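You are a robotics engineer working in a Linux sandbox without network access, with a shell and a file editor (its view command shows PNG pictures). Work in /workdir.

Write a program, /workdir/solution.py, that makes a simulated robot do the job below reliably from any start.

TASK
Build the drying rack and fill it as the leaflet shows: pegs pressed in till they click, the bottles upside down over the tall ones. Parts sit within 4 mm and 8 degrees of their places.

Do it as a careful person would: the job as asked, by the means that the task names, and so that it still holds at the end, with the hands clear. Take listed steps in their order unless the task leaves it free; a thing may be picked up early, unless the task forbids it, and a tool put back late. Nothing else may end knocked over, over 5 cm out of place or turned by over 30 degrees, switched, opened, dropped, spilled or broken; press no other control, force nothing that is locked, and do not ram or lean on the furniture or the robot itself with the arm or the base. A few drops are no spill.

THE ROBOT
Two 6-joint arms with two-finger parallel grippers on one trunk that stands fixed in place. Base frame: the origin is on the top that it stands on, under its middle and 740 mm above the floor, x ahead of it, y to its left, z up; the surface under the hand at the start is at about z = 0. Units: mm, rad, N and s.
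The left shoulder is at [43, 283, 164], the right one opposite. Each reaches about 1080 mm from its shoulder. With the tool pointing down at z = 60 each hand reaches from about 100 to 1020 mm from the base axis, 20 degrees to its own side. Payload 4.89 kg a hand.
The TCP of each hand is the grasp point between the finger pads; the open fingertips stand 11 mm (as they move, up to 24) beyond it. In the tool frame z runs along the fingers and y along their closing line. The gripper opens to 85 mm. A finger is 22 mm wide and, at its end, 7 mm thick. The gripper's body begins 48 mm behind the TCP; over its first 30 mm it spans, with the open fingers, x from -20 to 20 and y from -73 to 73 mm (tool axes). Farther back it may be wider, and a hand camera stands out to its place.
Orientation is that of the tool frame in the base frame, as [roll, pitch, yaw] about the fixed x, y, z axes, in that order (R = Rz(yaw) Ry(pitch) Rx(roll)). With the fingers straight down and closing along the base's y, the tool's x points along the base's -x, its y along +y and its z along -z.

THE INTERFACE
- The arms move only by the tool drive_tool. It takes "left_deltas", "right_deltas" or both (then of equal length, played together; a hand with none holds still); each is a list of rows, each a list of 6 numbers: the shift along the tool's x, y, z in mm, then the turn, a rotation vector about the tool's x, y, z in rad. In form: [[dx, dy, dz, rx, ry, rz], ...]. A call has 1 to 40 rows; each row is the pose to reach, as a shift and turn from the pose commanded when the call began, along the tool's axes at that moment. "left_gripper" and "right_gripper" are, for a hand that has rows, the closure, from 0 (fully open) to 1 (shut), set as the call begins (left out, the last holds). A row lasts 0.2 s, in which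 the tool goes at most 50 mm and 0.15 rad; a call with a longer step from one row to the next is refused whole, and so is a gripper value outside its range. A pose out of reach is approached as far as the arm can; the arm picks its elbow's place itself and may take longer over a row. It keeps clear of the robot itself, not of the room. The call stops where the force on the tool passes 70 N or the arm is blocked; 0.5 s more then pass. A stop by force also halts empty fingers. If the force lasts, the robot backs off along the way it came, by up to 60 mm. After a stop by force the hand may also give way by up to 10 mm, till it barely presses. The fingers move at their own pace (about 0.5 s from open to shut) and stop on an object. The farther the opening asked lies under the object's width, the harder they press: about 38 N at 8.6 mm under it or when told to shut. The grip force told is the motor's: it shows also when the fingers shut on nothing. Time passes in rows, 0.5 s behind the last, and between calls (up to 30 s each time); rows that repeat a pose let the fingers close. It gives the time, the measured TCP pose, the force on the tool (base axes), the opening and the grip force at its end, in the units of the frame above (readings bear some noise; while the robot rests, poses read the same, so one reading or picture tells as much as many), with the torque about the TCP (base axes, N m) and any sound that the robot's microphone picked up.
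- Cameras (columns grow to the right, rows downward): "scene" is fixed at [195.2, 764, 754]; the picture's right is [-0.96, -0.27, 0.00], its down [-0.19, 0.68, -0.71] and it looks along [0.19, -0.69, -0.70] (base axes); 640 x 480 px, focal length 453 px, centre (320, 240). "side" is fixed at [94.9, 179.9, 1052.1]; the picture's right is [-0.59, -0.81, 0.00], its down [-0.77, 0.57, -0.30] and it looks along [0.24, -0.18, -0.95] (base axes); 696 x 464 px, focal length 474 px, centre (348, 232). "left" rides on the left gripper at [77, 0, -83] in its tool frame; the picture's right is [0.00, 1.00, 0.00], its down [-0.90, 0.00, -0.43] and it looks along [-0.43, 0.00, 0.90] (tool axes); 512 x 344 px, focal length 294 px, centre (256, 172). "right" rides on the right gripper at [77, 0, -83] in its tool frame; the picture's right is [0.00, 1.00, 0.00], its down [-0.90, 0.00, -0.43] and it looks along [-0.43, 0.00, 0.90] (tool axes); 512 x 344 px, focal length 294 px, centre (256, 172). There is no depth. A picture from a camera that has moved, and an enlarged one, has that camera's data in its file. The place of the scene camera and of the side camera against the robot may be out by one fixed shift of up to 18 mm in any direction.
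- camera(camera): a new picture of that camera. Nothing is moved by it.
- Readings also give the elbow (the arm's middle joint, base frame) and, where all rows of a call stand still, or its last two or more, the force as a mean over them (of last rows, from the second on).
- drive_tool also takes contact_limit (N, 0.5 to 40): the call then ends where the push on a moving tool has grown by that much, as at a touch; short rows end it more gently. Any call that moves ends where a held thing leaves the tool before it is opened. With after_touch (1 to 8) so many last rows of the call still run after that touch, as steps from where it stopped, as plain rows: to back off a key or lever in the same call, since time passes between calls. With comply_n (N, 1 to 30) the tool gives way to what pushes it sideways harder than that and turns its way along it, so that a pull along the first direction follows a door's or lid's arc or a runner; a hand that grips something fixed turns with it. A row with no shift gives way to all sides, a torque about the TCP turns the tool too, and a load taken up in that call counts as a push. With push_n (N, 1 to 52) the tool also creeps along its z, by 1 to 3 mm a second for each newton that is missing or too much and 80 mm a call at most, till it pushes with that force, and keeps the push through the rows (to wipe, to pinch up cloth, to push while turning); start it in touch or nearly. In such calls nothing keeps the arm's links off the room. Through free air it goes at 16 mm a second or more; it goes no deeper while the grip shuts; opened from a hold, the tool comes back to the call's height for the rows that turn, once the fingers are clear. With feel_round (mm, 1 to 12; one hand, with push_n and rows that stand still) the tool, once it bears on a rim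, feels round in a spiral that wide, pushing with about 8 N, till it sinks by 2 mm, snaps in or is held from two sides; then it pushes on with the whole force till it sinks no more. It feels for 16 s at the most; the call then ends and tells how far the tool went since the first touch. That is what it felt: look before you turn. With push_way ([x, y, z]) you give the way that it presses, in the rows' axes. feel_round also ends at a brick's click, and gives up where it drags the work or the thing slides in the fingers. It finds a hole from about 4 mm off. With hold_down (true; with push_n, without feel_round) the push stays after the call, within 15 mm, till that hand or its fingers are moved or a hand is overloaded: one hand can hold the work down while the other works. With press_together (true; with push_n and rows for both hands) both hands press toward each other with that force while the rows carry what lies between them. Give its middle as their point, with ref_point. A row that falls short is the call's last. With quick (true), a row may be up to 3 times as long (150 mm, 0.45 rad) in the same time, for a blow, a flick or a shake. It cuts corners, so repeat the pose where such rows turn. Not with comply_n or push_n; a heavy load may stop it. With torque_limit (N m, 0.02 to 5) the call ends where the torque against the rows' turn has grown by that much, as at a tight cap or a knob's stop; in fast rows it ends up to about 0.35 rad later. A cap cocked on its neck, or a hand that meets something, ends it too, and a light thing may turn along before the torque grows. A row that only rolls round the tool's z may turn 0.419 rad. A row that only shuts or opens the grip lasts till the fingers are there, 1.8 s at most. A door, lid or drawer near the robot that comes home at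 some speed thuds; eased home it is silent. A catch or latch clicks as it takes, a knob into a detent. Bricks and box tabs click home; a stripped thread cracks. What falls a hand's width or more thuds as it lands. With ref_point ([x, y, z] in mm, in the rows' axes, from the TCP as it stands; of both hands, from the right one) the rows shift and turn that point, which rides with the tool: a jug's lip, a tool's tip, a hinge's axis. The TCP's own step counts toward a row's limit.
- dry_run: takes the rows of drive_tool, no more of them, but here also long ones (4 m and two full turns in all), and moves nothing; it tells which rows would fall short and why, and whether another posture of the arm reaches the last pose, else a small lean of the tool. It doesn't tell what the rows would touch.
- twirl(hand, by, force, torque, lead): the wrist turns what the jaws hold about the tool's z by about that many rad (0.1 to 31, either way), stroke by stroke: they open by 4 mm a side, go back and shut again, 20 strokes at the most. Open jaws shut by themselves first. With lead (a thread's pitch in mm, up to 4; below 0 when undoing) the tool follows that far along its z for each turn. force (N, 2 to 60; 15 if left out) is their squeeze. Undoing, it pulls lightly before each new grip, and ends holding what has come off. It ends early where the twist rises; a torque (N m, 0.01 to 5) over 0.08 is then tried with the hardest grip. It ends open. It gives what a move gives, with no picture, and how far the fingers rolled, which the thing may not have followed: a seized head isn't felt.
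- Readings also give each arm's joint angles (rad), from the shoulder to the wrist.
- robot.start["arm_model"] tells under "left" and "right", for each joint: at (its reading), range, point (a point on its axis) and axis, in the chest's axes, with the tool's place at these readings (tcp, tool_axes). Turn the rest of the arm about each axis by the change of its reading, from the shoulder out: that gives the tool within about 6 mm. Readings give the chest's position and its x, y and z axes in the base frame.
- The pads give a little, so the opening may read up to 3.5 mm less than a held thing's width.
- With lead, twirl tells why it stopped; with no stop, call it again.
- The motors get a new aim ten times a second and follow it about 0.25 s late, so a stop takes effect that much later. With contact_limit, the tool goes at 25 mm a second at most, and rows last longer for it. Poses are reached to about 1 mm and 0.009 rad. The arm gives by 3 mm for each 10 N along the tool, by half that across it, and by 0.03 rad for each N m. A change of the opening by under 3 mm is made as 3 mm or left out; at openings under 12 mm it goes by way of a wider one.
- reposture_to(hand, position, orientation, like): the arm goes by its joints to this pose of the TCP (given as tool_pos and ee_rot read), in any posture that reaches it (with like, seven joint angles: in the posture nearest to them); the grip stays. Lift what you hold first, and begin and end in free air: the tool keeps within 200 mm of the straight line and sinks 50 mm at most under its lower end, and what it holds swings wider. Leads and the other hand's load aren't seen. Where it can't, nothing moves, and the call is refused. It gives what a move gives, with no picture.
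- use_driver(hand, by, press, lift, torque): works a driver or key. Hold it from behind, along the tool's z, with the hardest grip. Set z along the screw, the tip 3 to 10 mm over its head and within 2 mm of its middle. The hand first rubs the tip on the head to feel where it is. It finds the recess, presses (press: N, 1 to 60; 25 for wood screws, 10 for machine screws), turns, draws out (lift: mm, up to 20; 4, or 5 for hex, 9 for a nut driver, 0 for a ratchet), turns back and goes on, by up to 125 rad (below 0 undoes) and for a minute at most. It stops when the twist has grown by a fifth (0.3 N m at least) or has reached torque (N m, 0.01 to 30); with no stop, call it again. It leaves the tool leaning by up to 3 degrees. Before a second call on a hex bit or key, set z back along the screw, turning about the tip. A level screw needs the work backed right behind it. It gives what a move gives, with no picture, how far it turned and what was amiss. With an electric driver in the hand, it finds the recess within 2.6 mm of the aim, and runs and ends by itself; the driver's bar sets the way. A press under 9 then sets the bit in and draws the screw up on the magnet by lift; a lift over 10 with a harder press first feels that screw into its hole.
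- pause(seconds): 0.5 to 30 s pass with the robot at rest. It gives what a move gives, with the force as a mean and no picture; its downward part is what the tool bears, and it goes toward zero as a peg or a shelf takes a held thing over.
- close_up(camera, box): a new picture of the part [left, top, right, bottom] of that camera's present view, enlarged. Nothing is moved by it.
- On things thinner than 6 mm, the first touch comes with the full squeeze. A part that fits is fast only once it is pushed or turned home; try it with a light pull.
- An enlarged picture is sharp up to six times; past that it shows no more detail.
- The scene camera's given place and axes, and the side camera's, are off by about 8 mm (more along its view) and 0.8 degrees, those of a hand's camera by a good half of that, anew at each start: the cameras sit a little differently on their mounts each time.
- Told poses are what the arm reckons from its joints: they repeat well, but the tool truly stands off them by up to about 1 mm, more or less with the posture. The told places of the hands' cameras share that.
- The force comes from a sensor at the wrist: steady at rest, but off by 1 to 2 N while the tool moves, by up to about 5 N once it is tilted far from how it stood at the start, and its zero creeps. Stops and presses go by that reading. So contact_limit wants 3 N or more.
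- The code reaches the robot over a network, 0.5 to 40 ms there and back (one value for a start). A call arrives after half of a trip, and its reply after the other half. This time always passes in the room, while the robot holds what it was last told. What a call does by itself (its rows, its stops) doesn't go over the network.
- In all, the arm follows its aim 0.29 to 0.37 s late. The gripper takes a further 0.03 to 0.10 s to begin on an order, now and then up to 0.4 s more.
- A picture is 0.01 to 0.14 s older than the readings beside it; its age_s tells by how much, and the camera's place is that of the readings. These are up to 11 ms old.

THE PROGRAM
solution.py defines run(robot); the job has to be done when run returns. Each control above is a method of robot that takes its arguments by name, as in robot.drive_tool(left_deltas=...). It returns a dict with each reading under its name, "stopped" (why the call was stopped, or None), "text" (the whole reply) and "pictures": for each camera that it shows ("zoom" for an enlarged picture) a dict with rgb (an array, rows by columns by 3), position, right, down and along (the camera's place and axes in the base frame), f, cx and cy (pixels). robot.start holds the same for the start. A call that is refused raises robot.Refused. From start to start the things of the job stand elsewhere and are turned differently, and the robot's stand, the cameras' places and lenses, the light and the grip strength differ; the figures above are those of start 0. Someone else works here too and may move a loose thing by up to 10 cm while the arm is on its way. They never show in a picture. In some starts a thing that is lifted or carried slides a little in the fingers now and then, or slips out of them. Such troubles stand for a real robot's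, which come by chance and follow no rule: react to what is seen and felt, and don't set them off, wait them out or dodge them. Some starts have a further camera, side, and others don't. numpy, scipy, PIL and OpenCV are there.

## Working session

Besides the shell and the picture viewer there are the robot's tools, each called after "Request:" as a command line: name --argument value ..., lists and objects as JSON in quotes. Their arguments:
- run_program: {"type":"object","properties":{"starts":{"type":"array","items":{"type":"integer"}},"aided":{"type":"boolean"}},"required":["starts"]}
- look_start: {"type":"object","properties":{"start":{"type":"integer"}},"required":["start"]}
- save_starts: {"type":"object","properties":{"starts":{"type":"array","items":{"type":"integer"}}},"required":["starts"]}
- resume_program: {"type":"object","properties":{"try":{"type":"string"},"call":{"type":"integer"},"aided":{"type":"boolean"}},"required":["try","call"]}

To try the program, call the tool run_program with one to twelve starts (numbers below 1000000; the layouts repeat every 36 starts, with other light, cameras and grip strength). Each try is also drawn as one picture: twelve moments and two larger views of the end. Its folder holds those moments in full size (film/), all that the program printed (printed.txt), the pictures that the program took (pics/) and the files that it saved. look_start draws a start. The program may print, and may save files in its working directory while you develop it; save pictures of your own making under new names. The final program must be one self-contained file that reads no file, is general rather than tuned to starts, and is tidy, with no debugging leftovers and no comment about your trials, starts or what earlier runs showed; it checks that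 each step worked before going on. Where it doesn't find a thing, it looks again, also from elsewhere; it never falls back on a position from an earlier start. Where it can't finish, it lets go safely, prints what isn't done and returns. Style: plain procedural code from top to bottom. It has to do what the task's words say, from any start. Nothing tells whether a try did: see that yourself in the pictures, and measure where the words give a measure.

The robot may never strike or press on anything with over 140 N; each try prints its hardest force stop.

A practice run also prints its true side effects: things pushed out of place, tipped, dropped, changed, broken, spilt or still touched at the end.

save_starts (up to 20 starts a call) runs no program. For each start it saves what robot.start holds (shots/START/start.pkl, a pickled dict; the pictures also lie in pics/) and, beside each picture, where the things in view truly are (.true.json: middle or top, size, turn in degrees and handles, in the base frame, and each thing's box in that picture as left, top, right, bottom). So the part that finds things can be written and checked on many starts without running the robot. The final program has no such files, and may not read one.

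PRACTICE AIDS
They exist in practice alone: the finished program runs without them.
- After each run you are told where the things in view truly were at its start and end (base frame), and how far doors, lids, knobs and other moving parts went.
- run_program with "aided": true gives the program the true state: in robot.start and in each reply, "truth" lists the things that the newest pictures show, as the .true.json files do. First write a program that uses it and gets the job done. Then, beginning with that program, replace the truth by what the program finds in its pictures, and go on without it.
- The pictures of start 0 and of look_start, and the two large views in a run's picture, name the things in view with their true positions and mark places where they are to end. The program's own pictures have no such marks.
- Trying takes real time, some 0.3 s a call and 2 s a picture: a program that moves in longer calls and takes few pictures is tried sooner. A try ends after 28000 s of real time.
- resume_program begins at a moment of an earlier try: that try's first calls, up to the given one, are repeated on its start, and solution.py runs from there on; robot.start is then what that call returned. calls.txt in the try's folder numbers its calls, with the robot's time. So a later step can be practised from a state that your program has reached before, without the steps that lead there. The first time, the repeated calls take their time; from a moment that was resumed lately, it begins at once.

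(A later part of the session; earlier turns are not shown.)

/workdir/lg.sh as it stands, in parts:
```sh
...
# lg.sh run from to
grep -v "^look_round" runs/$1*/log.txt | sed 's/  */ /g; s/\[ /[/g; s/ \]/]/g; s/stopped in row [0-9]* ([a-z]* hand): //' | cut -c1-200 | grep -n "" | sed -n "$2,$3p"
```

```bash
cd /workdir; grep -v "scan" runs/020_start3/log.txt | sed 's/  */ /g; s/\[ /[/g; s/ \]/]/g; s/stopped in row [0-9]* ([a-z]* hand): //' | cut -c1-190 | grep -n "" | grep -v "push_n" | sed -n '45,190p'
```

```text
45: close right True err [0.12 0.1 -0.45] gap 12.8 grip 30.2 F [-0.8, -0.2, 0.5]
46:put ['right', (40, 84)] #243 t218
47: fit check_grip green peg v[46] [361.16 63.21 182.47] d[-0.44 -0.23 0.32] 0.8deg m0.85 s0.30 
48: fit refit_deck deck v[47] [319.4 -20.17 23.65] d[-0.52 0.29 -0.] 0.0deg m0.93 s0.55 
49: #255 right {'contact_limit': 5.0} pos [360.3 64. 78.8] F [-0.4 -0.2 1.1] gap 12.8 grip 29.2 | touch
55: let go at [359.3 63.48 65.25] tilt 0.1 lean 0 F [-0.9, -0.5, 2.9]
56:checkpoint 1 call 263 time 244.3
57:take ['green peg', (40, 26)] #263 t244
58: plan green peg [229.52 -245.14 50.39] z[0. -0. 1.] m0.93: right put lean 0 pitch 0 grip [0. 0. 6.2] open 20.2
59: plan green peg [229.68 -245.11 50.39] z[0. -0.01 1.] m0.94: right put lean 1 pitch 0 grip [0. 0. 6.2] open 20.2
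60: fit take green peg v[50] [229.39 -245.22 51.29] d[-0.33 -0.16 0.56] 0.5deg m0.92 s0.96 
61: fit take green peg v[43, 48, 50] [229.62 -245.06 50.69] d[-0.1 -0. -0.04] 0.3deg m0.92 s0.96 
62: fit take green peg v[51] [229.23 -245.61 51.12] d[-0.39 -0.55 0.43] 0.3deg m0.92 s0.94 
63: fit take green peg v[43, 48, 50, 51] [229.65 -245.15 50.46] d[0.04 -0.09 -0.23] 0.1deg m0.91 s0.96 
64: close right True err [0.07 0.52 -0.14] gap 12.8 grip 29.6 F [-0.5, -0.3, 1.2]
65:put ['right', (40, 26)] #283 t271
66: fit check_grip green peg v[52] [361.05 5.71 183.3] d[0. -0.24 0.45] 1.3deg m0.84 s0.30 
67: fit refit_deck deck v[53] [319.26 -20.28 23.65] d[-0.14 -0.11 0.] 0.0deg m0.90 s0.72 
68: #295 right {'contact_limit': 5.0} pos [359.4 5.6 79.7] F [-0.5 0. 0.7] gap 12.8 grip 29.8 | touch
77: let go at [360.22 5.16 66.25] tilt 0.1 lean 0 F [0.2, 1.2, 3.1]
78:checkpoint 2 call 306 time 318.1
79:take ['green peg', (40, -32)] #306 t318
80: plan green peg [229.29 -299.74 50.98] z[0. -0.01 1.] m0.90: left put lean 0 pitch 0 grip [0. 0. 6.2] open 20.2
81: plan green peg [228.83 -299.64 51.7] z[0. -0.01 1.] m0.91: left put lean 0 pitch 0 grip [0. 0. 6.2] open 20.2
82: fit take green peg v[56] [229.05 -300.12 52.5] d[0.21 0.24 1.26] 0.2deg m0.91 s0.94 
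83: fit take green peg v[54, 56] [228.9 -299.73 52.31] d[0.05 0.62 1.07] 0.0deg m0.85 s0.94 
84: fit take green peg v[57] [228.99 -299.49 52.96] d[0.09 0.24 0.64] 1.2deg m0.89 s0.94 
85: fit take green peg v[54, 56, 57] [228.91 -299.52 52.81] d[0.01 0.21 0.5] 0.5deg m0.86 s0.96 
86: close left True err [0.62 -0.33 -0.19] gap 12.8 grip 29.9 F [-0.5, -0.7, 1.2]
87:put ['left', (40, -32)] #329 t368
88: fit check_grip green peg v[58] [359.78 -53.2 183.74] d[-0.01 -0.32 0.03] 0.7deg m0.79 s0.24 
89: fit refit_deck deck v[59] [319.17 -21.3 23.66] d[-0.09 -1.03 0.] 0.0deg m0.86 s0.71 
90: #337 left {'contact_limit': 5.0} pos [358.4 -52.9 81.7] F [-0.5 0. -0.1] gap 12.8 grip 29.7 | touch
98: let go at [357.85 -54.6 68.22] tilt 1.0 lean 1 F [0.4, -0.6, 3.4]
99:checkpoint 3 call 347 time 408.8
100:take ['yellow peg', (-42, 81)] #347 t409
101: plan yellow peg [139.36 24.38 6.6] z[-0.54 -0.84 0.02] m0.88: left hand over lean 1 pitch 90 grip [-6. 0. 19.19] open 21.0
102: plan yellow peg [138.55 24.65 5.67] z[-0.56 -0.83 -0.01] m0.85: left hand over lean 1 pitch 90 grip [-6. 0. 20.19] open 21.0
103: fit take yellow peg v[62] [137.28 23.75 5.69] d[-0.53 -0.88 -0.67] 3.1deg m0.86 s1.00 
104: fit take yellow peg v[60, 62] [137.87 24.59 6.29] d[0.06 -0.03 -0.08] 0.3deg m0.87 s1.00 
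105: fit take yellow peg v[63] [137.25 24.26 5.87] d[-0.62 -0.34 -0.42] 1.4deg m0.84 s1.00 
106: fit take yellow peg v[60, 62, 63] [137.73 24.66 6.48] d[-0.14 0.07 0.19] 0.4deg m0.84 s1.00 
107: close left True err [-0.29 -0.74 -1.] gap 13.2 grip 29.3 F [-0.5, -0.1, 1.2]
108:hand_over ['left'] #367 t434
109: fit find_in_hand yellow peg v[64, 65] [293.59 181.18 349.08] d[1.03 0.11 0.01] 0.5deg m0.82 s0.69 
110: close right True err [0.48 0.53 0.11] gap 12.4 grip 30.0 F [0.4, 0.2, 0.2]
111:put ['right', (-42, 81)] #377 t456
112: fit check_grip yellow peg v[66] [276.45 57.91 164.33] d[0.08 -0.89 -0.49] 0.3deg m0.90 s0.47 
113: fit refit_deck deck v[67] [318.26 -23.66 23.66] d[-0.91 -2.36 -0.] 0.0deg m0.87 s0.50 
114: #386 right {'contact_limit': 5.0} pos [277. 56.9 86.6] F [-0.5 0.4 0.4] gap 12.4 grip 30.2 | touch
123: let go at [275.75 56.84 44.62] tilt 0.7 lean 1 F [0.0, 2.4, 5.1]
124:checkpoint 4 call 397 time 498.9
125:take ['yellow peg', (-42, 27)] #397 t499
126: plan yellow peg [176.28 278. 8.75] z[0.32 0.95 -0.05] m0.87: right hand over lean 9 pitch 102 grip [-5.87 0. 22.44] open 21.0
127: plan yellow peg [175.51 280.26 8.08] z[0.31 0.95 -0.06] m0.76: right hand over lean 9 pitch 102 grip [-5.87 0. 21.44] open 21.0
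128: fit take yellow peg v[70] [174.13 280.8 6.53] d[0.03 -0.16 0.26] 0.5deg m0.94 s1.00 
129: fit take yellow peg v[42, 68, 70] [174.24 280.96 6.26] d[0.14 -0. -0.01] 0.6deg m0.76 s1.00 
130: fit take yellow peg v[71] [174.03 280.53 6.25] d[-0.21 -0.42 -0.01] 0.1deg m0.94 s1.00 
131: fit take yellow peg v[42, 68, 70, 71] [174.18 280.89 6.1] d[-0.06 -0.07 -0.16] 0.1deg m0.79 s1.00 
132: close right True err [-0.55 0.38 0.37] gap 13.2 grip 30.1 F [-0.9, -0.1, 1.4]
133:hand_over ['right'] #418 t540
134: fit find_in_hand yellow peg v[72, 73] [330.07 -123.92 354.32] d[-0.51 -1.12 -0.15] 0.4deg m0.78 s0.54 
135: close left True err [0.04 0.18 0.33] gap 12.4 grip 30.1 F [1.0, -1.4, 0.4]
136:put ['left', (-42, 27)] #431 t565
137: fit check_grip yellow peg v[74] [277.48 2.78 163.1] d[-0.17 0.18 -0.14] 0.4deg m0.75 s0.44 
138: fit refit_deck deck v[75] [317.61 -22.58 23.66] d[-0.65 1.08 0.] 0.0deg m0.81 s0.74 
139: #443 left {'contact_limit': 5.0} pos [275.8 4.5 84.4] F [-0.4 -0.1 0.7] gap 12.4 grip 29.8 | touch
144: let go at [275.21 4.96 47.33] tilt 0.5 lean 0 F [1.5, -0.6, 2.7]
145:checkpoint 5 call 450 time 589.8
146:take ['yellow peg', (-42, -27)] #450 t590
147: plan yellow peg [238.18 316.43 12.18] z[-0.92 -0.39 -0.] m0.92: right hand over lean 0 pitch 90 grip [18. 0. 19.19] open 21.0
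148: plan yellow peg [238.04 316.37 12.72] z[-0.92 -0.4 -0.] m0.88: right hand over lean 0 pitch 90 grip [18. 0. 19.19] open 21.0
149:!! Trouble: things have been moved near the yellow peg. #463
150: #464 right {'contact_limit': 15} pos [258.2 323.2 203.4] F [-1. 0. 0.5] gap 21.1 grip 0.1 | right hand out of reach, approached as far as the arm can: row 15 (row 15: the arm would meet the
151:take ['yellow peg', (-42, -27)] #464 t619
152: plan yellow peg [237.88 316.76 12.33] z[-0.92 -0.4 0.] m0.92: right hand over lean 0 pitch 90 grip [18. 0. 19.19] open 21.0
153: plan yellow peg [238. 316.83 12.18] z[-0.92 -0.4 0.01] m0.91: right hand over lean 0 pitch 90 grip [18. 0. 19.19] open 21.0
154: fit take yellow peg v[80] [237.73 316.54 12.83] d[-0.31 -0.11 0.42] 0.8deg m0.93 s1.00 
155: fit take yellow peg v[77, 78, 80] [237.94 316.7 12.3] d[-0.09 0.05 -0.11] 0.0deg m0.91 s1.00 
156: fit take yellow peg v[81] [237.45 316.38 12.84] d[-0.49 -0.32 0.54] 0.5deg m0.93 s1.00 
157: fit take yellow peg v[77, 78, 80, 81] [237.85 316.62 12.33] d[-0.09 -0.09 0.02] 0.0deg m0.90 s1.00 
158: close right True err [-0.23 0.04 -0.2] gap 12.8 grip 30.0 F [-0.7, 0.0, 1.6]
159:hand_over ['right'] #484 t643
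160: fit find_in_hand yellow peg v[82, 83] [364.74 -166.22 263.99] d[-0.25 0.34 0.34] 1.4deg m0.84 s0.72 
161: close left True err [0.18 0.23 0.17] gap 12.8 grip 29.1 F [-1.0, -0.4, 0.9]
162:put ['left', (-42, -27)] #494 t666
163: fit check_grip yellow peg v[84] [275. -50.64 163.19] d[-0.58 -0.06 -0.48] 0.6deg m0.83 s0.35 
164: fit refit_deck deck v[85] [316.71 -21.08 23.65] d[-0.9 1.49 -0.] 0.0deg m0.82 s0.70 
165: #503 left {'contact_limit': 5.0} pos [275. -48.3 74.3] F [-0.9 0. 0.7] gap 12.8 grip 30.3 | touch
170: let go at [275.18 -47.81 48.67] tilt 0.3 lean 0 F [-0.6, -1.3, 3.4]
171:checkpoint 6 call 510 time 686.3
172:take ['yellow peg', (-42, -81)] #510 t686
173: plan yellow peg [167.1 348.08 6.88] z[0.98 0.22 0.03] m0.84: right hand over lean 23 pitch 65 grip [16.31 0. 15.59] open 21.0
174: plan yellow peg [167.01 348.23 6.04] z[0.97 0.24 0.01] m0.90: right hand over lean 24 pitch 65 grip [19.03 0. 15.32] open 21.0
175: fit take yellow peg v[88] [164.69 347.31 3.94] d[-1.29 -0.45 -0.65] 2.0deg m0.81 s1.00 
176: fit take yellow peg v[79, 86, 88] [167.01 348.08 6.05] d[1.02 0.31 1.46] 0.6deg m0.83 s1.00 
177: fit take yellow peg v[89] [166.39 347.92 5.07] d[-0.62 -0.16 -0.98] 0.6deg m0.84 s1.00 
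178: fit take yellow peg v[79, 86, 88, 89] [167.02 348.07 5.96] d[0.01 -0.01 -0.09] 0.1deg m0.83 s1.00 
179: #531 right {'contact_limit': 5.0} pos [161.8 346.6 65.2] F [0.3 0.4 0.9] gap 20.8 grip 0.0 | right hand out of reach, approached as far as the arm can: row 5 (row 5: the arm would meet the 
180: close right False err [-10.42 0.2 -36.36] gap 20.8 grip 0.0 F [0.3, 0.4, 0.9]
181:!! Trouble: the yellow peg was missed by the fingers. #532
182:survey [] #533 t740
183:take ['yellow peg', (-42, -81)] #641 t823
184: plan yellow peg [169.11 349.2 5.81] z[0.97 0.24 -0.01] m0.73: right hand over lean 25 pitch 65 grip [-19.03 0. 15.32] open 21.0
185: upended yellow peg
186: plan yellow peg [169.46 348.71 6.28] z[-0.97 -0.24 0.02] m0.76: right hand over lean 26 pitch 115 grip [5.44 0. 26.73] open 21.0
187: fit take yellow peg v[113] [166.7 347.86 3.76] d[-1.59 -0.61 -2.05] 3.1deg m0.61 s1.00 
188: fit take yellow peg v[108, 111, 113] [168.35 348.39 6.2] d[0.05 -0.08 0.38] 0.6deg m0.67 s1.00 
189: fit take yellow peg v[114] [167.25 347.8 3.99] d[-1.1 -0.59 -2.21] 0.9deg m0.68 s1.00 
190: fit take yellow peg v[108, 111, 113, 114] [167.42 348.12 5.95] d[-0.93 -0.26 -0.25] 1.0deg m0.63 s1.00 
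191: upended yellow peg
192:!! Trouble: the yellow peg lies otherwise than it seemed. #658
193:take ['yellow peg', (-42, -81)] #659 t863
194: plan yellow peg [166.69 347.92 6.14] z[0.97 0.23 0.01] m0.80: right hand over lean 35 pitch 55 grip [-17.2 0. 14.15] open 21.0
195: plan yellow peg [166.84 347.84 6.1] z[0.97 0.23 -0.01] m0.90: right hand over lean 26 pitch 65 grip [-19.03 0. 15.32] open 21.0
196: fit take yellow peg v[117] [166.8 347.38 5.72] d[-0.2 -0.16 -0.9] 0.7deg m0.88 s1.00 
197: fit take yellow peg v[114, 115, 117] [166.83 347.65 6.34] d[-0.17 0.11 -0.28] 0.5deg m0.86 s1.00 
198: fit take yellow peg v[118] [167. 347.56 5.39] d[0.17 -0.09 -0.96] 0.3deg m0.90 s1.00 
199: fit take yellow peg v[114, 115, 117, 118] [166.83 347.63 6.3] d[0.01 -0.01 -0.04] 0.3deg m0.86 s1.00 
200: #677 right {'contact_limit': 5.0} pos [162.2 347.4 66.6] F [0.7 0.2 0.6] gap 21.1 grip 0.1 | right hand out of reach, approached as far as the arm can: row 5 (row 5: the arm would meet the 
201: close right False err [11.37 0.85 -36.95] gap 21.1 grip 0.1 F [0.7, 0.2, 0.6]
202:!! Trouble: the yellow peg was missed by the fingers. #678
203:survey [] #679 t895
204:take ['yellow peg', (-42, -81)] #786 t976
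205: plan yellow peg [169.17 349.23 5.54] z[0.97 0.24 -0.01] m0.73: right hand over lean 35 pitch 55 grip [-17.2 0. 14.15] open 21.0
206: upended yellow peg
207: plan yellow peg [169.46 348.69 6.01] z[-0.97 -0.23 0.02] m0.76: right hand over lean 36 pitch 125 grip [2.46 0. 27.92] open 21.0
208: fit take yellow peg v[142] [168.04 348.17 5.22] d[-1.08 -0.46 -0.78] 0.8deg m0.61 s1.00 
209: fit take yellow peg v[137, 140, 142] [169.16 348.55 6.08] d[0.05 -0.08 0.09] 1.1deg m0.69 s1.00 
210: fit take yellow peg v[143] [167.12 347.68 3.77] d[-2.04 -0.87 -2.31] 2.3deg m0.58 s1.00 
211: fit take yellow peg v[137, 140, 142, 143] [168.93 348.42 6.16] d[-0.23 -0.13 0.07] 0.2deg m0.65 s1.00 
212: upended yellow peg
213:!! Trouble: the yellow peg lies otherwise than it seemed. #803
214: #804 right {'contact_limit': 15} pos [240.3 364.9 166.6] F [0.2 1.2 0.3] gap 20.8 grip 0.1 | right hand out of reach, approached as far as the arm can: row 25 (row 25: joint 3 at its end (1
215:take ['yellow peg', (-42, -81)] #804 t1016
216: plan yellow peg [166.61 347.82 5.99] z[0.97 0.23 0.] m0.78: right hand over lean 35 pitch 55 grip [-17.2 0. 14.15] open 21.0
217: plan yellow peg [166.78 347.69 5.79] z[0.97 0.23 -0.02] m0.87: right hand over lean 36 pitch 55 grip [-17.2 0. 14.15] open 21.0
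218: fit take yellow peg v[146] [166.65 347.57 4.86] d[-0.29 -0.08 -1.06] 0.4deg m0.90 s1.00 
219: fit take yellow peg v[143, 144, 146] [166.78 347.68 5.75] d[-0.16 0.03 -0.17] 0.5deg m0.87 s1.00 
220: fit take yellow peg v[147] [166.61 347.55 5.53] d[-0.17 -0.13 -0.22] 0.7deg m0.90 s1.00 
221: fit take yellow peg v[143, 144, 146, 147] [166.72 347.64 5.74] d[-0.06 -0.04 -0.01] 0.2deg m0.88 s1.00 
222: #821 right {'contact_limit': 5.0} pos [164.6 347. 56.8] F [0.6 0.9 0.6] gap 21.1 grip 0.1 | right hand out of reach, approached as far as the arm can: row 7 (row 7: the arm would meet the r
223: close right False err [14.5 -0.13 -25.94] gap 21.1 grip 0.1 F [0.6, 0.9, 0.6]
224:!! Trouble: the yellow peg was missed by the fingers. #822
225:survey [] #823 t1047
226:take ['yellow peg', (-42, -81)] #930 t1134
```

```bash
cat /tmp/t8p.txt | cut -c1-230; grep -c . /tmp/t8m.txt; grep -E "NONE|[lr]l[0-9]" /tmp/t8m.txt | cut -c1-200
```

```text
[ 430.37 -412.34  348.96] {'green peg': 4557, 'yellow peg': 4172, 'holder': 4978, 'collar': 2382, 'seal': 978, 'bottle': 2791, 'brush': 865}
0 gre rp0; gre rp0; gre rp0; yel rh25/15P 1.9s; yel rl12; yel lh35/0; hol lp0P; col rp0; col lp0; sea rp0; sea rp0; bot rh0/0; bot rh0/0; bot rh0/0; bru rp0
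1 gre rp0; gre rp0; gre lp0P; yel rh0/0P; yel rh0/0P; yel rh0/0P; hol rp15; col rp0; col lp0; sea rp0; sea rp0; bot rh0/0; bot rh0/0; bot rh0/0; bru rp0
2 gre rp0; gre rp0; gre rp0; yel lh35/0; yel lh35/15; yel lp45; hol rp15; col rp0; col lp0; sea rp0; sea rp0; bot lh0/0; bot rh12/0 2.0s; bot rh0/0; bru rp0
3 gre rp0; gre rp0; gre lp0P; yel rh12/0P; yel rh0/0P; yel lp45; hol rp15; col rp0; col rp15P; sea rp0; sea rp0; bot rh0/0; bot rh0/0; bot rh19/0; bru rp0
4 gre rp0; gre rp0; gre rp0; yel lh12/0; yel lh35/30 2.6s; yel lh12/0; hol lp0P; col rp15; col rp0P; sea rp0; sea rp0; bot lh0/0; bot rh0/0; bot rh0/0; bru rp0
5 gre rp0; gre rp0; gre lp0P; yel lh0/0; yel rh12/0P; yel lh12/0; hol rp15; col rp0P; col lp0; sea rp0; sea rp0; bot rh0/0; bot rh0/0; bot rh0/0; bru rp0
6 gre rp0; gre rp0; gre rp0; yel rl35P; yel ll35; yel NONE [228.  367.   12.5]; hol lp0P; col rp0; col lp0; sea rp0; sea rp15; bot lh0/0; bot rh0/0; bot rh0/0; bru rp0
7 gre rp0; gre lp0P; gre rp15; yel rh12/0P; yel rh0/0P; yel rh0/0P; hol rp15; col rp0P; col lp0; sea rp0; sea lp0; bot rh0/0; bot rh0/0; bot rh0/0; bru rp0
8 gre rp0; gre rp0; gre lp0P; yel lh0/0; yel rh15/0P; yel rh15/0tP; hol rp15; col rp0; col lp0; sea rp0; sea rp0; bot rh0/0; bot rh0/0; bot rh0/0; bru rp0
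9 gre rp0; gre rp0; gre rp0; yel lp45; yel NONE [203.  361.   12.5]; yel lh12/0; hol lh0/0P; col rp0; col lp0; sea rp0; sea rp0; bot lh0/0; bot rh0/0; bot rh15/0; bru rp0
10 gre lp0P; gre rp15; gre rp15; yel lp45; yel lh0/0; yel rh0/0P; hol rp15; col rp0P; col lp0; sea rp0; sea rp15; bot rh0/0; bot rh0/0; bot rh0/0; bru rp0
11 gre rp0; gre rp0; gre lp0P; yel rh12/0P; yel lh0/0; yel rh0/0P; hol rp15; col rp0P; col lp0; sea rp15; sea rp0; bot rh0/0; bot rh12/0 2.0s; bot rh0/0; bru rp0
12 gre rp0; gre rp0; gre rp0; yel rh45/0P; yel lh12/0; yel rp38P; hol lp0P; col rp0P; col rp0; sea rp0; sea rp0; bot lh0/0; bot rh0/0; bot rh0/0; bru rp0
13 gre rp0; gre rp0; gre rp0; yel lp45; yel rh25/0P; yel lh12/0; hol lp0P; col rp0; col rp0P; sea rp0; sea rp0; bot lh0/0; bot rh0/0; bot rh0/0; bru rp0
14 gre rp0; gre rp0; gre lp0P; yel rh0/0P; yel lh0/0; yel rh0/0P; hol rp15; col rp15P; col lp0; sea rp0; sea rp0; bot rh0/0; bot rh0/0; bot rh0/0; bru rp0
15 gre rp0; gre rp0; gre lp0P; yel lh0/0; yel rh0/0P; yel rh0/0P; hol lp0P; col rp15P; col lp0; sea rp0; sea rp0; bot rh0/0; bot rh0/0; bot rh0/0; bru rp0
16 gre rp0; gre rp0; gre lp0P; yel lh0/0; yel rh0/0P; yel rh0/0P; hol rp15; col lp15; col lp0; sea rp0; sea rp0; bot rh0/0; bot rh0/0; bot rh0/0; bru rp0
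17 gre rp0; gre rp0; gre rp0; yel lp45; yel rh25/15P 2.1s; yel rh12/0P; hol lp0P; col lp15; col rp0P; sea rp0; sea rp0; bot rh0/0; bot rh0/0; bot rh0/0; bru rp0
18 gre rp0; gre rp0; gre rp0; yel NONE [164.  358.    6.5]; yel lh0/0; yel rh15/0P; hol lp0P; col rp0P; col lp0; sea rp0; sea rp0; bot lh0/0; bot rh0/0; bot rh0/0; bru rp0
19 gre rp0; gre rp0; gre lp0P; yel lh12/0; yel lh0/0; yel rh12/0; hol lp15P; col rp0P; col rp30P 2.9s; sea rp0; sea lp15; bot rh0/0; bot rh0/0; bot rh0/0; bru rp0
20 gre rp0; gre rp0; gre lp0P; yel lh0/0; yel rh0/0P; yel rh0/0P; hol rp15; col rp0P; col lp0; sea rp0; sea rp0; bot rh0/0; bot rh0/0; bot rh0/0; bru rp0
21 gre rp0; gre rp0; gre lp0P; yel lh12/0; yel rh0/0P; yel rh0/0P; yel rh12/0; col rp0; col lp0; sea rp0; sea rp0; bot rh0/0; bot rh0/0; bot rh0/0; bru rp0
22 gre rp0; gre rp0; gre lp0P; yel rh0/0P; yel lh0/0; yel rh12/0P; hol lh0/0P; col rp0P; col lp0; sea rp0; sea rp0; bot rh0/0; bot rh0/0; bot rh0/0; bru rp0
23 gre rp0; gre rp0; gre rp0; yel lh25/0; yel lh12/0; yel lh0/0; hol rp0; col rp15P; col rp0P; sea rp0; sea rp0; bot rh0/0; bot rh0/0; bot rh0/0; bru rp0
24 gre rp0; gre rp0; gre lp0P; yel rh0/0P; yel lp45; yel rh0/0P; hol lh0/0P; col rp0; col lp0; sea rp0; sea rp0; bot rh0/0; bot rh0/0; bot rh0/0; bru rp0
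25 gre rp0; gre rp0; gre lp0P; yel rh0/0P; yel rh0/0P; yel rh0/0; hol lp0P; col rp0; col lp0; sea rp0; sea rp0; bot rh0/0; bot rh0/0; bot rh0/0; bru rp0
26 gre rp0; gre rp0; gre rp0; yel lh25/0; yel lh12/0; yel rl12P; hol rp0; col rp0; col lp0; sea rp0; sea rp0; bot lh0/0; bot rh32/0; bot rh0/0; bru rp0
27 gre rp0; gre lp0P; gre rp15; yel rh12/0P; yel rh0/0P; yel rh12/0P; hol lp15P; col rp0P; col lp0; sea rp0; sea lp0; bot lh0/0; bot rh12/0 2.2s; bot rh0/0; bru rp0
28 gre rp0; gre rp0; gre lp0P; yel rh0/0P; yel rh12/0P; yel rh0/0; hol rp15; col rp0P; col lp0; sea rp0; sea rp0; bot rh0/0; bot rh0/0; bot rh0/0; bru rp0
29 gre rp0; gre rp0; gre lp0P; yel rh0/0P; yel rh12/0P; yel rh12/0P; hol rp15; col rp0; col lp0; sea rp0; sea rp0; bot rh0/0; bot rh0/0; bot rh0/0; bru rp0
30 gre rp0; gre rp0; gre lp0P; yel rh0/0P; yel NONE [208.  343.   12.5]; yel rh0/0P; hol rp0; col rp0; col lp0; sea rp0; sea rp0; bot lh0/0; bot rh0/0; bot rh0/0; bru rp0
31 gre rp0; gre rp0; gre lp0P; yel rh0/0P; yel rh0/0; yel lh12/0; hol rp15; col rp0; col lp0; sea rp0; sea rp0; bot rh0/0; bot rh15/0; bot rh0/0; bru rp0
32 gre rp0; gre rp0; gre rp0; yel lh12/0; yel rp45P; yel lh12/0; hol lp0P; col rp0P; col lp0; sea rp0; sea rp0; bot rh0/0; bot rh0/0; bot rh0/0; bru rp0
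33 gre rp0; gre rp0; gre rp0; yel lh35/0; yel lp45; yel rl19P 1.6s; hol rp0; col lp15; col rp0P; sea rp0; sea rp0; bot lh0/0; bot rh0/0; bot rh0/0; bru rp0
34 gre rp0; gre rp0; gre rp0; yel lh12/0; yel rh0/0P; yel rh0/0; hol lp0P; col rp15P; col rp0; sea rp0; sea rp15; bot lh0/0; bot rh0/0; bot rh0/0; bru rp0
35 gre rp0; gre rp0; gre lp0P; yel rh0/0P; yel rh0/0P; yel lh12/0; hol rp15; col rp0; col lp0; sea rp0; sea rp0; bot lh0/0; bot rh0/0; bot rh0/0; bru rp0
37
2 gre rp0; gre rp0; gre rp0; yel rl19tP; yel lp45; yel lh25/0; hol rp15; col rp0; col lp0; sea rp0; sea rp0; bot lh0/0; bot rh12/0; bot rh0/0; bru rp0
4 gre rp0; gre rp0; gre rp0; yel lh0/0; yel ll35; yel rh0/0; hol lp0P; col rp15; col rp0P; sea rp0; sea rp0; bot lh0/0; bot rh0/0; bot rh0/0; bru rp0
6 gre rp0; gre rp0; gre rp0; yel NONE [236.  320.   12.5]; yel rh19/0P; yel NONE [228.  367.   12.5]; hol lp0P; col rp0; col lp0; sea rp0; sea rp15; bot lh0/0; bot rh0/0; bot rh0/0; bru rp0
7 gre rp0; gre lp0P; gre rp15; yel lp45; yel rl0P; yel lp35; hol rp15; col rp0P; col lp0; sea rp0; sea lp0; bot rh0/0; bot rh0/0; bot rh0/0; bru rp0
12 gre rp0; gre rp0; gre rp0; yel NONE [163.  388.    6.5]; yel lh12/0; yel rh19/0P; hol lp0P; col rp0P; col rp0; sea rp0; sea rp0; bot lh0/0; bot rh0/0; bot rh0/0; bru rp0
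18 gre rp0; gre rp0; gre rp0; yel NONE [164.  358.    6.5]; yel lh0/0; yel rh0/0P; hol lp0P; col rp0P; col lp0; sea rp0; sea rp0; bot lh0/0; bot rh0/0; bot rh0/0; bru rp0
25 gre rp0; gre rp0; gre lp0P; yel rl0P; yel rh0/0P; yel lh0/0; hol lp0P; col rp0; col lp0; sea rp0; sea rp0; bot rh0/0; bot rh0/0; bot rh0/0; bru rp0
30 gre rp0; gre rp0; gre lp0P; yel lh0/0; yel NONE [208.  343.   12.5]; yel rh0/0P; hol rp0; col rp0; col lp0; sea rp0; sea rp0; bot lh0/0; bot rh0/0; bot rh0/0; bru rp0
33 gre rp0; gre rp0; gre rp0; yel lp45; yel ll35; yel rh19/0P; hol rp0; col lp15; col rp0P; sea rp0; sea rp0; bot lh0/0; bot rh0/0; bot rh0/0; bru rp0
35 gre rp0; gre rp0; gre lp0P; yel rp35P; yel rl0P; yel lp45; hol rp15; col rp0; col lp0; sea rp0; sea rp0; bot lh0/0; bot rh0/0; bot rh0/0; bru rp0
```

```bash
cd /workdir; grep -h "out of reach" runs/020_start*/log.txt | sed 's/  */ /g' | sed 's/right hand out of reach, approached as far as the arm can://' | cut -c1-330; grep -n -E "^!!|^take|plan" runs/020_start13/log.txt | sed 's/  */ /g; s/\[ /[/g; s/ \]/]/g' | cut -c1-170 | sed -n '18,120p'
```

```text
 #360 left {'contact_limit': 5.0} pos [170.2 366. 51.9] F [ 0.3 -0.8 1.1] gap 21.6 grip 0.1 | left hand out of reach, approached as far as the arm can: row 8 (row 8: the arm would meet the robot's body; short by 5.0 mm and 0.0 rad)
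 #362 left {'contact_limit': 15} pos [170.3 366. 60.5] F [ 0.1 -0.2 0.8] gap 21.6 grip 0.1 | left hand out of reach, approached as far as the arm can: row 3 (row 3: the arm would meet the robot's body; short by 4.0 mm and 0.0 rad)
 #383 right {'contact_limit': 5.0} pos [166.1 368.8 82.1] F [-0.1 0.2 -1.8] gap 21.2 grip 0.0 |  row 15 (row 15: the arm would meet the robot's body; short by 4.0 mm and 0.0 rad)
 #385 right {} pos [166.3 368.8 82.1] F [-0.3 0.1 -1.6] gap 21.2 grip 0.1 |  row 1 (row 1: the arm would meet the robot's body; short by 6.0 mm and 0.017 rad)
 #386 right {} pos [166.3 368.8 82.1] F [ 0.2 0.1 -2.1] gap 21.2 grip 0.0 |  row 1 (row 1: the arm would meet the robot's body; short by 6.0 mm and 0.017 rad)
 #387 right {} pos [166.3 368.8 82.1] F [ 0.1 -0.1 -1.6] gap 21.2 grip 0.1 |  row 1 (row 1: the arm would meet the robot's body; short by 6.0 mm and 0.017 rad)
 #388 right {} pos [166.3 368.8 82.1] F [-0.1 -0.1 -1.8] gap 21.2 grip 0.1 |  row 1 (row 1: the arm would meet the robot's body; short by 6.0 mm and 0.017 rad)
 #389 right {'contact_limit': 5.0} pos [166.3 368.8 82.1] F [ 0.1 0. -1.7] gap 21.2 grip 0.2 |  row 1 (row 1: the arm would meet the robot's body; short by 4.0 mm and 0.0 rad)
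 #416 left {'contact_limit': 5.0} pos [170.8 365.2 54.6] F [ 0.1 -1.2 1.2] gap 21.6 grip 0.1 | left hand out of reach, approached as far as the arm can: row 7 (row 7: the arm would meet the robot's body; short by 5.0 mm and 0.0 rad)
 #440 right {'contact_limit': 5.0} pos [169.8 366.1 49.7] F [-0.5 0.8 -3.6] gap 20.8 grip 0.1 |  row 8 (row 8: the arm would meet the robot's body; short by 4.0 mm and 0.0 rad)
 #442 right {'contact_limit': 15} pos [169.9 366. 83. ] F [-0.5 0.5 -4.3] gap 20.8 grip 0.2 |  row 9 (row 9: the arm would meet the other arm; short by 7.0 mm and 0.0 rad)
 #474 left {'contact_limit': 5.0} pos [168.5 366.8 73.9] F [ 0.4 -0.7 1.1] gap 20.8 grip 0.0 | left hand out of reach, approached as far as the arm can: row 2 (row 2: the arm would meet the robot's body; short by 5.0 mm and 0.0 rad)
 #501 right {'contact_limit': 5.0} pos [170. 365.7 50.8] F [-0.2 0.6 -3.5] gap 21.2 grip 0.0 |  row 8 (row 8: the arm would meet the robot's body; short by 5.0 mm and 0.0 rad)
 #532 right {'contact_limit': 5.0} pos [168.7 366.7 53.1] F [-0.3 0.6 -2.7] gap 21.2 grip 0.0 |  row 8 (row 8: the arm would meet the robot's body; short by 6.0 mm and 0.0 rad)
 #560 right {'contact_limit': 5.0} pos [168.2 367.1 58.1] F [-0.4 0.5 -2.1] gap 21.2 grip 0.2 |  row 7 (row 7: the arm would meet the robot's body; short by 7.0 mm and 0.0 rad)
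 #627 right {'contact_limit': 15} pos [200.1 393.7 211.4] F [-0.5 0.3 -0.5] gap 85.2 grip 0.0 |  row 19 (row 19: joint 3 at its end (1 is at the shoulder); short by 5.0 mm and 0.0 rad)
 #655 left {'contact_limit': 5.0} pos [168.6 366.5 73.7] F [ 0.4 -1. 1.2] gap 21.2 grip 0.1 | left hand out of reach, approached as far as the arm can: row 2 (row 2: the arm would meet the robot's body; short by 4.0 mm and 0.0 rad)
 #680 left {'contact_limit': 5.0} pos [170.3 365.8 51.6] F [ 0.3 -0.9 1.3] gap 21.6 grip 0.1 | left hand out of reach, approached as far as the arm can: row 8 (row 8: the arm would meet the robot's body; short by 5.0 mm and 0.0 rad)
 #717 right {'contact_limit': 5.0} pos [168.5 366.8 74.1] F [-0.7 0. -2.9] gap 20.8 grip 0.1 |  row 2 (row 2: the arm would meet the robot's body; short by 4.0 mm and 0.0 rad)
 #252 right {} pos [ 298.8 -269.8 657.2] F [-2.3 2.6 1.7] gap 20.4 grip 0.1 |  row 14 (row 14: the arm can't take that pose from this posture; short by 47.0 mm and 0.14 rad)
 #254 left {'left_gripper': 0.76} pos [ 242.3 -295. 174.3] F [ 0.2 -0.3 0. ] gap 20.4 grip 0.0 | left hand out of reach, approached as far as the arm can: row 19 (row 19: the arm would meet the other arm; short by 13.0 mm and 0.017 rad)
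 #461 right {'contact_limit': 15} pos [221.7 347.4 210.1] F [ 0.3 -0.7 0.2] gap 20.8 grip 0.0 |  row 17 (row 17: the arm would meet the other arm; short by 7.0 mm and 0.0 rad)
 #639 left {'contact_limit': 15} pos [275.9 173.8 199.5] F [ 0.6 -2.4 1.1] gap 85.2 grip 0.1 | left hand out of reach, approached as far as the arm can: row 21 (row 21: the arm would meet the robot's body; short by 5.0 mm and 0.0 rad)
 #675 left {'contact_limit': 15} pos [276.4 187.7 240.8] F [ 0.5 -1.9 1.4] gap 85.2 grip 0.0 | left hand out of reach, approached as far as the arm can: row 14 (row 14: the arm would meet the robot's body; short by 6.0 mm and 0.0 rad)
 #464 right {'contact_limit': 15} pos [258.2 323.2 203.4] F [-1. 0. 0.5] gap 21.1 grip 0.1 |  row 15 (row 15: the arm would meet the other arm; short by 7.0 mm and 0.0 rad)
 #531 right {'contact_limit': 5.0} pos [161.8 346.6 65.2] F [0.3 0.4 0.9] gap 20.8 grip 0.0 |  row 5 (row 5: the arm would meet the robot's body; short by 5.0 mm and 0.0 rad)
 #677 right {'contact_limit': 5.0} pos [162.2 347.4 66.6] F [0.7 0.2 0.6] gap 21.1 grip 0.1 |  row 5 (row 5: the arm would meet the robot's body; short by 6.0 mm and 0.0 rad)
 #804 right {'contact_limit': 15} pos [240.3 364.9 166.6] F [0.2 1.2 0.3] gap 20.8 grip 0.1 |  row 25 (row 25: joint 3 at its end (1 is at the shoulder); short by 5.0 mm and 0.0 rad)
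 #821 right {'contact_limit': 5.0} pos [164.6 347. 56.8] F [0.6 0.9 0.6] gap 21.1 grip 0.1 |  row 7 (row 7: the arm would meet the robot's body; short by 5.0 mm and 0.0 rad)
 #965 right {'contact_limit': 5.0} pos [164.3 347.5 57. ] F [0.5 1. 0.9] gap 20.4 grip 0.2 |  row 7 (row 7: the arm would meet the robot's body; short by 6.0 mm and 0.0 rad)
122: plan yellow peg [266.45 277.18 13.16] z[-0.86 -0.51 -0.] m0.76: left hand over lean 12 pitch 102 grip [5.87 0. 21.44] open 21.0
124: plan yellow peg [266.44 276.7 13.17] z[-0.87 -0.5 -0.01] m0.78: left hand over lean 11 pitch 102 grip [5.87 0. 21.44] open 21.0
150:take ['yellow peg', (-42, 27)] #328 t384
151: plan yellow peg [160.67 371.7 6.13] z[0.85 -0.53 0.02] m0.90: left put lean 44 pitch 45 grip [-8.49 0. 19.71] open 21.0
153: plan yellow peg [160.89 371.5 6.6] z[0.85 -0.52 -0.] m0.91: right hand over lean 25 pitch 65 grip [16.31 0. 15.59] open 21.0
155: plan yellow peg [160.59 371.47 5.97] z[0.86 -0.51 0.03] m0.87: left put lean 43 pitch 45 grip [-8.49 0. 19.71] open 21.0
157: plan yellow peg [161.01 371.7 6.63] z[0.86 -0.5 0.04] m0.87: left put lean 43 pitch 45 grip [-6.36 0. 20.83] open 21.0
165:!! Trouble: the yellow peg was missed by the fingers. #361
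169:take ['yellow peg', (-42, 27)] #367 t444
170: plan yellow peg [160.92 371.7 5.26] z[0.85 -0.53 0.01] m0.86: left hand over lean 34 pitch 55 grip [17.2 0. 15.15] open 21.0
172: plan yellow peg [160.83 371.7 6.21] z[0.85 -0.53 -0.02] m0.87: right hand over lean 26 pitch 65 grip [16.31 0. 15.59] open 21.0
173: plan yellow peg [160.83 371.69 6.21] z[0.85 -0.53 -0.02] m0.87: right hand over lean 26 pitch 65 grip [16.31 0. 15.59] open 21.0
186:!! Trouble: the yellow peg was missed by the fingers. #390
189:take ['yellow peg', (-42, 27)] #398 t502
190: plan yellow peg [160.91 371.48 6.51] z[0.85 -0.52 0.02] m0.95: left put lean 44 pitch 45 grip [6.36 0. 20.83] open 21.0
192: plan yellow peg [160.89 371.51 6.34] z[0.85 -0.53 0.] m0.92: left put lean 45 pitch 45 grip [8.49 0. 19.71] open 21.0
200:!! Trouble: the yellow peg was missed by the fingers. #417
203:take ['yellow peg', (-42, 27)] #423 t539
204: plan yellow peg [160.33 372.01 5.12] z[0.85 -0.52 0.09] m0.90: right put lean 40 pitch 45 grip [2.12 0. 26.07] open 21.0
206: plan yellow peg [160.73 371.5 6.76] z[0.85 -0.52 0.02] m0.86: right put lean 44 pitch 45 grip [6.36 0. 20.83] open 21.0
214:!! Trouble: the yellow peg was missed by the fingers. #441
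218:take ['yellow peg', (-42, 27)] #448 t570
219: plan yellow peg [161.13 371.72 6.5] z[0.85 -0.53 0.03] m0.84: right put lean 43 pitch 45 grip [-6.36 0. 20.83] open 21.0
221: plan yellow peg [161.04 371.66 6.78] z[0.85 -0.53 0.01] m0.87: left hand over lean 35 pitch 55 grip [17.2 0. 13.15] open 21.0
223: plan yellow peg [161.18 371.53 6.95] z[0.85 -0.52 0.] m0.90: left hand over lean 35 pitch 55 grip [17.2 0. 13.15] open 21.0
231:!! Trouble: the yellow peg was missed by the fingers. #475
234:take ['yellow peg', (-42, 27)] #481 t618
235: plan yellow peg [160.51 371.86 5.22] z[0.85 -0.52 0.13] m0.89: right put lean 38 pitch 45 grip [0. 0. 27.19] open 21.0
237: plan yellow peg [160.91 371.63 6.66] z[0.85 -0.52 0.02] m0.84: right put lean 44 pitch 45 grip [-6.36 0. 20.83] open 21.0
245:!! Trouble: the yellow peg was missed by the fingers. #502
248:take ['yellow peg', (-42, 27)] #509 t658
249: plan yellow peg [161.31 371.75 6.11] z[0.85 -0.53 0.02] m0.91: left put lean 34 pitch 55 grip [4.91 0. 28.64] open 21.0
251: plan yellow peg [161.41 371.55 7.36] z[0.85 -0.52 -0.01] m0.87: right put lean 35 pitch 55 grip [4.91 0. 20.75] open 21.0
252: plan yellow peg [161.4 371.56 7.37] z[0.85 -0.52 -0.01] m0.88: right put lean 35 pitch 55 grip [4.91 0. 20.75] open 21.0
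260:!! Trouble: the yellow peg was missed by the fingers. #533
263:take ['yellow peg', (-42, 27)] #542 t724
264: plan yellow peg [160.89 371.46 4.91] z[0.85 -0.53 0.01] m0.85: right put lean 35 pitch 55 grip [-7.37 0. 22.03] open 21.0
266: plan yellow peg [160.85 371.51 6.55] z[0.85 -0.52 -0.01] m0.87: right put lean 35 pitch 55 grip [-7.37 0. 20.03] open 21.0
274:!! Trouble: the yellow peg was missed by the fingers. #561
277:take ['yellow peg', (-42, 27)] #567 t755
278: plan yellow peg [161.29 371.71 5.98] z[0.85 -0.53 0.02] m0.88: None
279: plan yellow peg [281.16 408.5 10.87] z[-1. -0.06 0.03] m0.81: left hand over lean 13 pitch 102 grip [5.87 0. 24.44] open 21.0
281: plan yellow peg [161.28 371.7 6.86] z[0.85 -0.53 -0.] m0.89: None
282: plan yellow peg [280.63 408.25 12.76] z[-1. -0.05 0.01] m0.88: left hand over lean 13 pitch 102 grip [5.87 0. 22.44] open 21.0
306:take ['yellow peg', (-42, -27)] #619 t852
307: plan yellow peg [161.28 371.7 6.86] z[0.85 -0.53 -0.] m0.89: right hand over lean 25 pitch 65 grip [16.31 0. 15.59] open 21.0
309: plan yellow peg [160.02 371.27 5.16] z[0.86 -0.52 0.02] m0.88: right hand over lean 34 pitch 55 grip [17.2 0. 15.15] open 21.0
310:!! Trouble: there is no free way for the right arm. #626
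312:take ['yellow peg', (-42, -27)] #627 t874
313: plan yellow peg [160.02 371.27 5.16] z[0.86 -0.52 0.02] m0.88: right hand over lean 34 pitch 55 grip [17.2 0. 15.15] open 21.0
315: plan yellow peg [160.3 371.63 5.69] z[0.87 -0.49 0.06] m0.90: left put lean 41 pitch 45 grip [-4.24 0. 23.95] open 21.0
317: plan yellow peg [160.04 371.41 5.15] z[0.85 -0.52 0.01] m0.88: left hand over lean 35 pitch 55 grip [17.2 0. 15.15] open 21.0
325:!! Trouble: the yellow peg was missed by the fingers. #656
328:take ['yellow peg', (-42, -27)] #662 t926
329: plan yellow peg [160.64 371.64 5.28] z[0.85 -0.52 0.11] m0.90: left put lean 38 pitch 45 grip [2.12 0. 29.32] open 21.0
331: plan yellow peg [160.93 371.53 6.55] z[0.84 -0.54 0.02] m0.80: left put lean 44 pitch 45 grip [-6.36 0. 20.83] open 21.0
339:!! Trouble: the yellow peg was missed by the fingers. #681
342:take ['yellow peg', (-42, -27)] #687 t956
343: plan yellow peg [160.92 371.56 5.19] z[0.85 -0.53 0.02] m0.86: left put lean 34 pitch 55 grip [4.91 0. 29.64] open 21.0
345: plan yellow peg [160.79 371.64 6.37] z[0.85 -0.53 -0.02] m0.88: right hand over lean 26 pitch 65 grip [16.31 0. 15.59] open 21.0
347: plan yellow peg [160.06 371.39 4.93] z[0.86 -0.51 0.02] m0.86: right hand over lean 34 pitch 55 grip [17.2 0. 15.15] open 21.0
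355:!! Trouble: the yellow peg was missed by the fingers. #718
358:take ['yellow peg', (-42, -27)] #727 t1035
359: plan yellow peg [161.07 371.57 5.11] z[0.85 -0.52 0.02] m0.83: right put lean 34 pitch 55 grip [-7.37 0. 22.03] open 21.0
361: plan yellow peg [160.95 371.56 6.06] z[0.85 -0.53 0.02] m0.84: left put lean 44 pitch 45 grip [8.49 0. 19.71] open 21.0
363: plan yellow peg [160.72 371.47 6.4] z[0.85 -0.52 -0.01] m0.88: right hand over lean 25 pitch 65 grip [16.31 0. 15.59] open 21.0
365: plan yellow peg [160.33 371.34 5.57] z[0.86 -0.51 0.02] m0.87: left put lean 44 pitch 45 grip [0. 0. 28.19] open 21.0
367: plan yellow peg [160.61 371.39 5.8] z[0.86 -0.51 0.02] m0.87: left put lean 44 pitch 45 grip [6.36 0. 21.83] open 21.0
385:take ['yellow peg', (-42, -81)] #788 t1137
386: plan yellow peg [252.62 427.98 12.3] z[-0.59 -0.81 -0.01] m0.90: right hand over lean 0 pitch 90 grip [12. 0. 19.19] open 21.0
388: plan yellow peg [252.86 427.2 12.81] z[-0.59 -0.81 -0.01] m0.89: right hand over lean 0 pitch 90 grip [12. 0. 19.19] open 21.0
389:!! Trouble: there is no free way for the right arm. #797
390:take ['yellow peg', (-42, -81)] #797 t1161
391: plan yellow peg [252.86 427.2 12.81] z[-0.59 -0.81 -0.01] m0.89: right hand over lean 0 pitch 90 grip [12. 0. 19.19] open 21.0
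393: plan yellow peg [252.83 427.1 12.57] z[-0.59 -0.81 -0.] m0.90: right hand over lean 0 pitch 90 grip [12. 0. 19.19] open 21.0
417:take ['holder', (40, -85)] #852 t1269
418: plan holder [103.86 -283.82 28.63] z[0.03 0.01 1.] m0.74: left put lean 2 pitch 0 grip [0. 0. 5.47] open 40.5
421: plan holder [105.36 -284.21 30.95] z[-0. 0. 1.] m0.82: left put lean 0 pitch 0 grip [0. 0. 4.47] open 40.5
437:take ['collar', (-42, 81)] #898 t1324
438: plan collar [203.49 213.63 3.16] z[0.12 0.04 0.99] m0.61: None
439: plan collar [290.83 343.13 14.84] z[0. -0. 1.] m0.64: right put lean 0 pitch 0 grip [0. 0. 14.47] open 47.4
441: plan collar [203.49 213.63 3.16] z[0.12 0.04 0.99] m0.61: None
442: plan collar [290.64 342.16 12.36] z[-0.05 0.01 1.] m0.48: right put lean 3 pitch 0 grip [0. 0. 17.47] open 47.4
458:take ['collar', (-42, 27)] #940 t1391
459: plan collar [203.49 213.63 3.16] z[0.12 0.04 0.99] m0.61: None
461: plan collar [209.26 220.69 24.23] z[-0.95 0.28 -0.12] m0.53: left hand over lean 5 pitch 102 grip [8.8 0. 15.34] open 47.4
463:!! Trouble: the collar is no longer where it was. #950
464:!! aborted too many troubles #950
```

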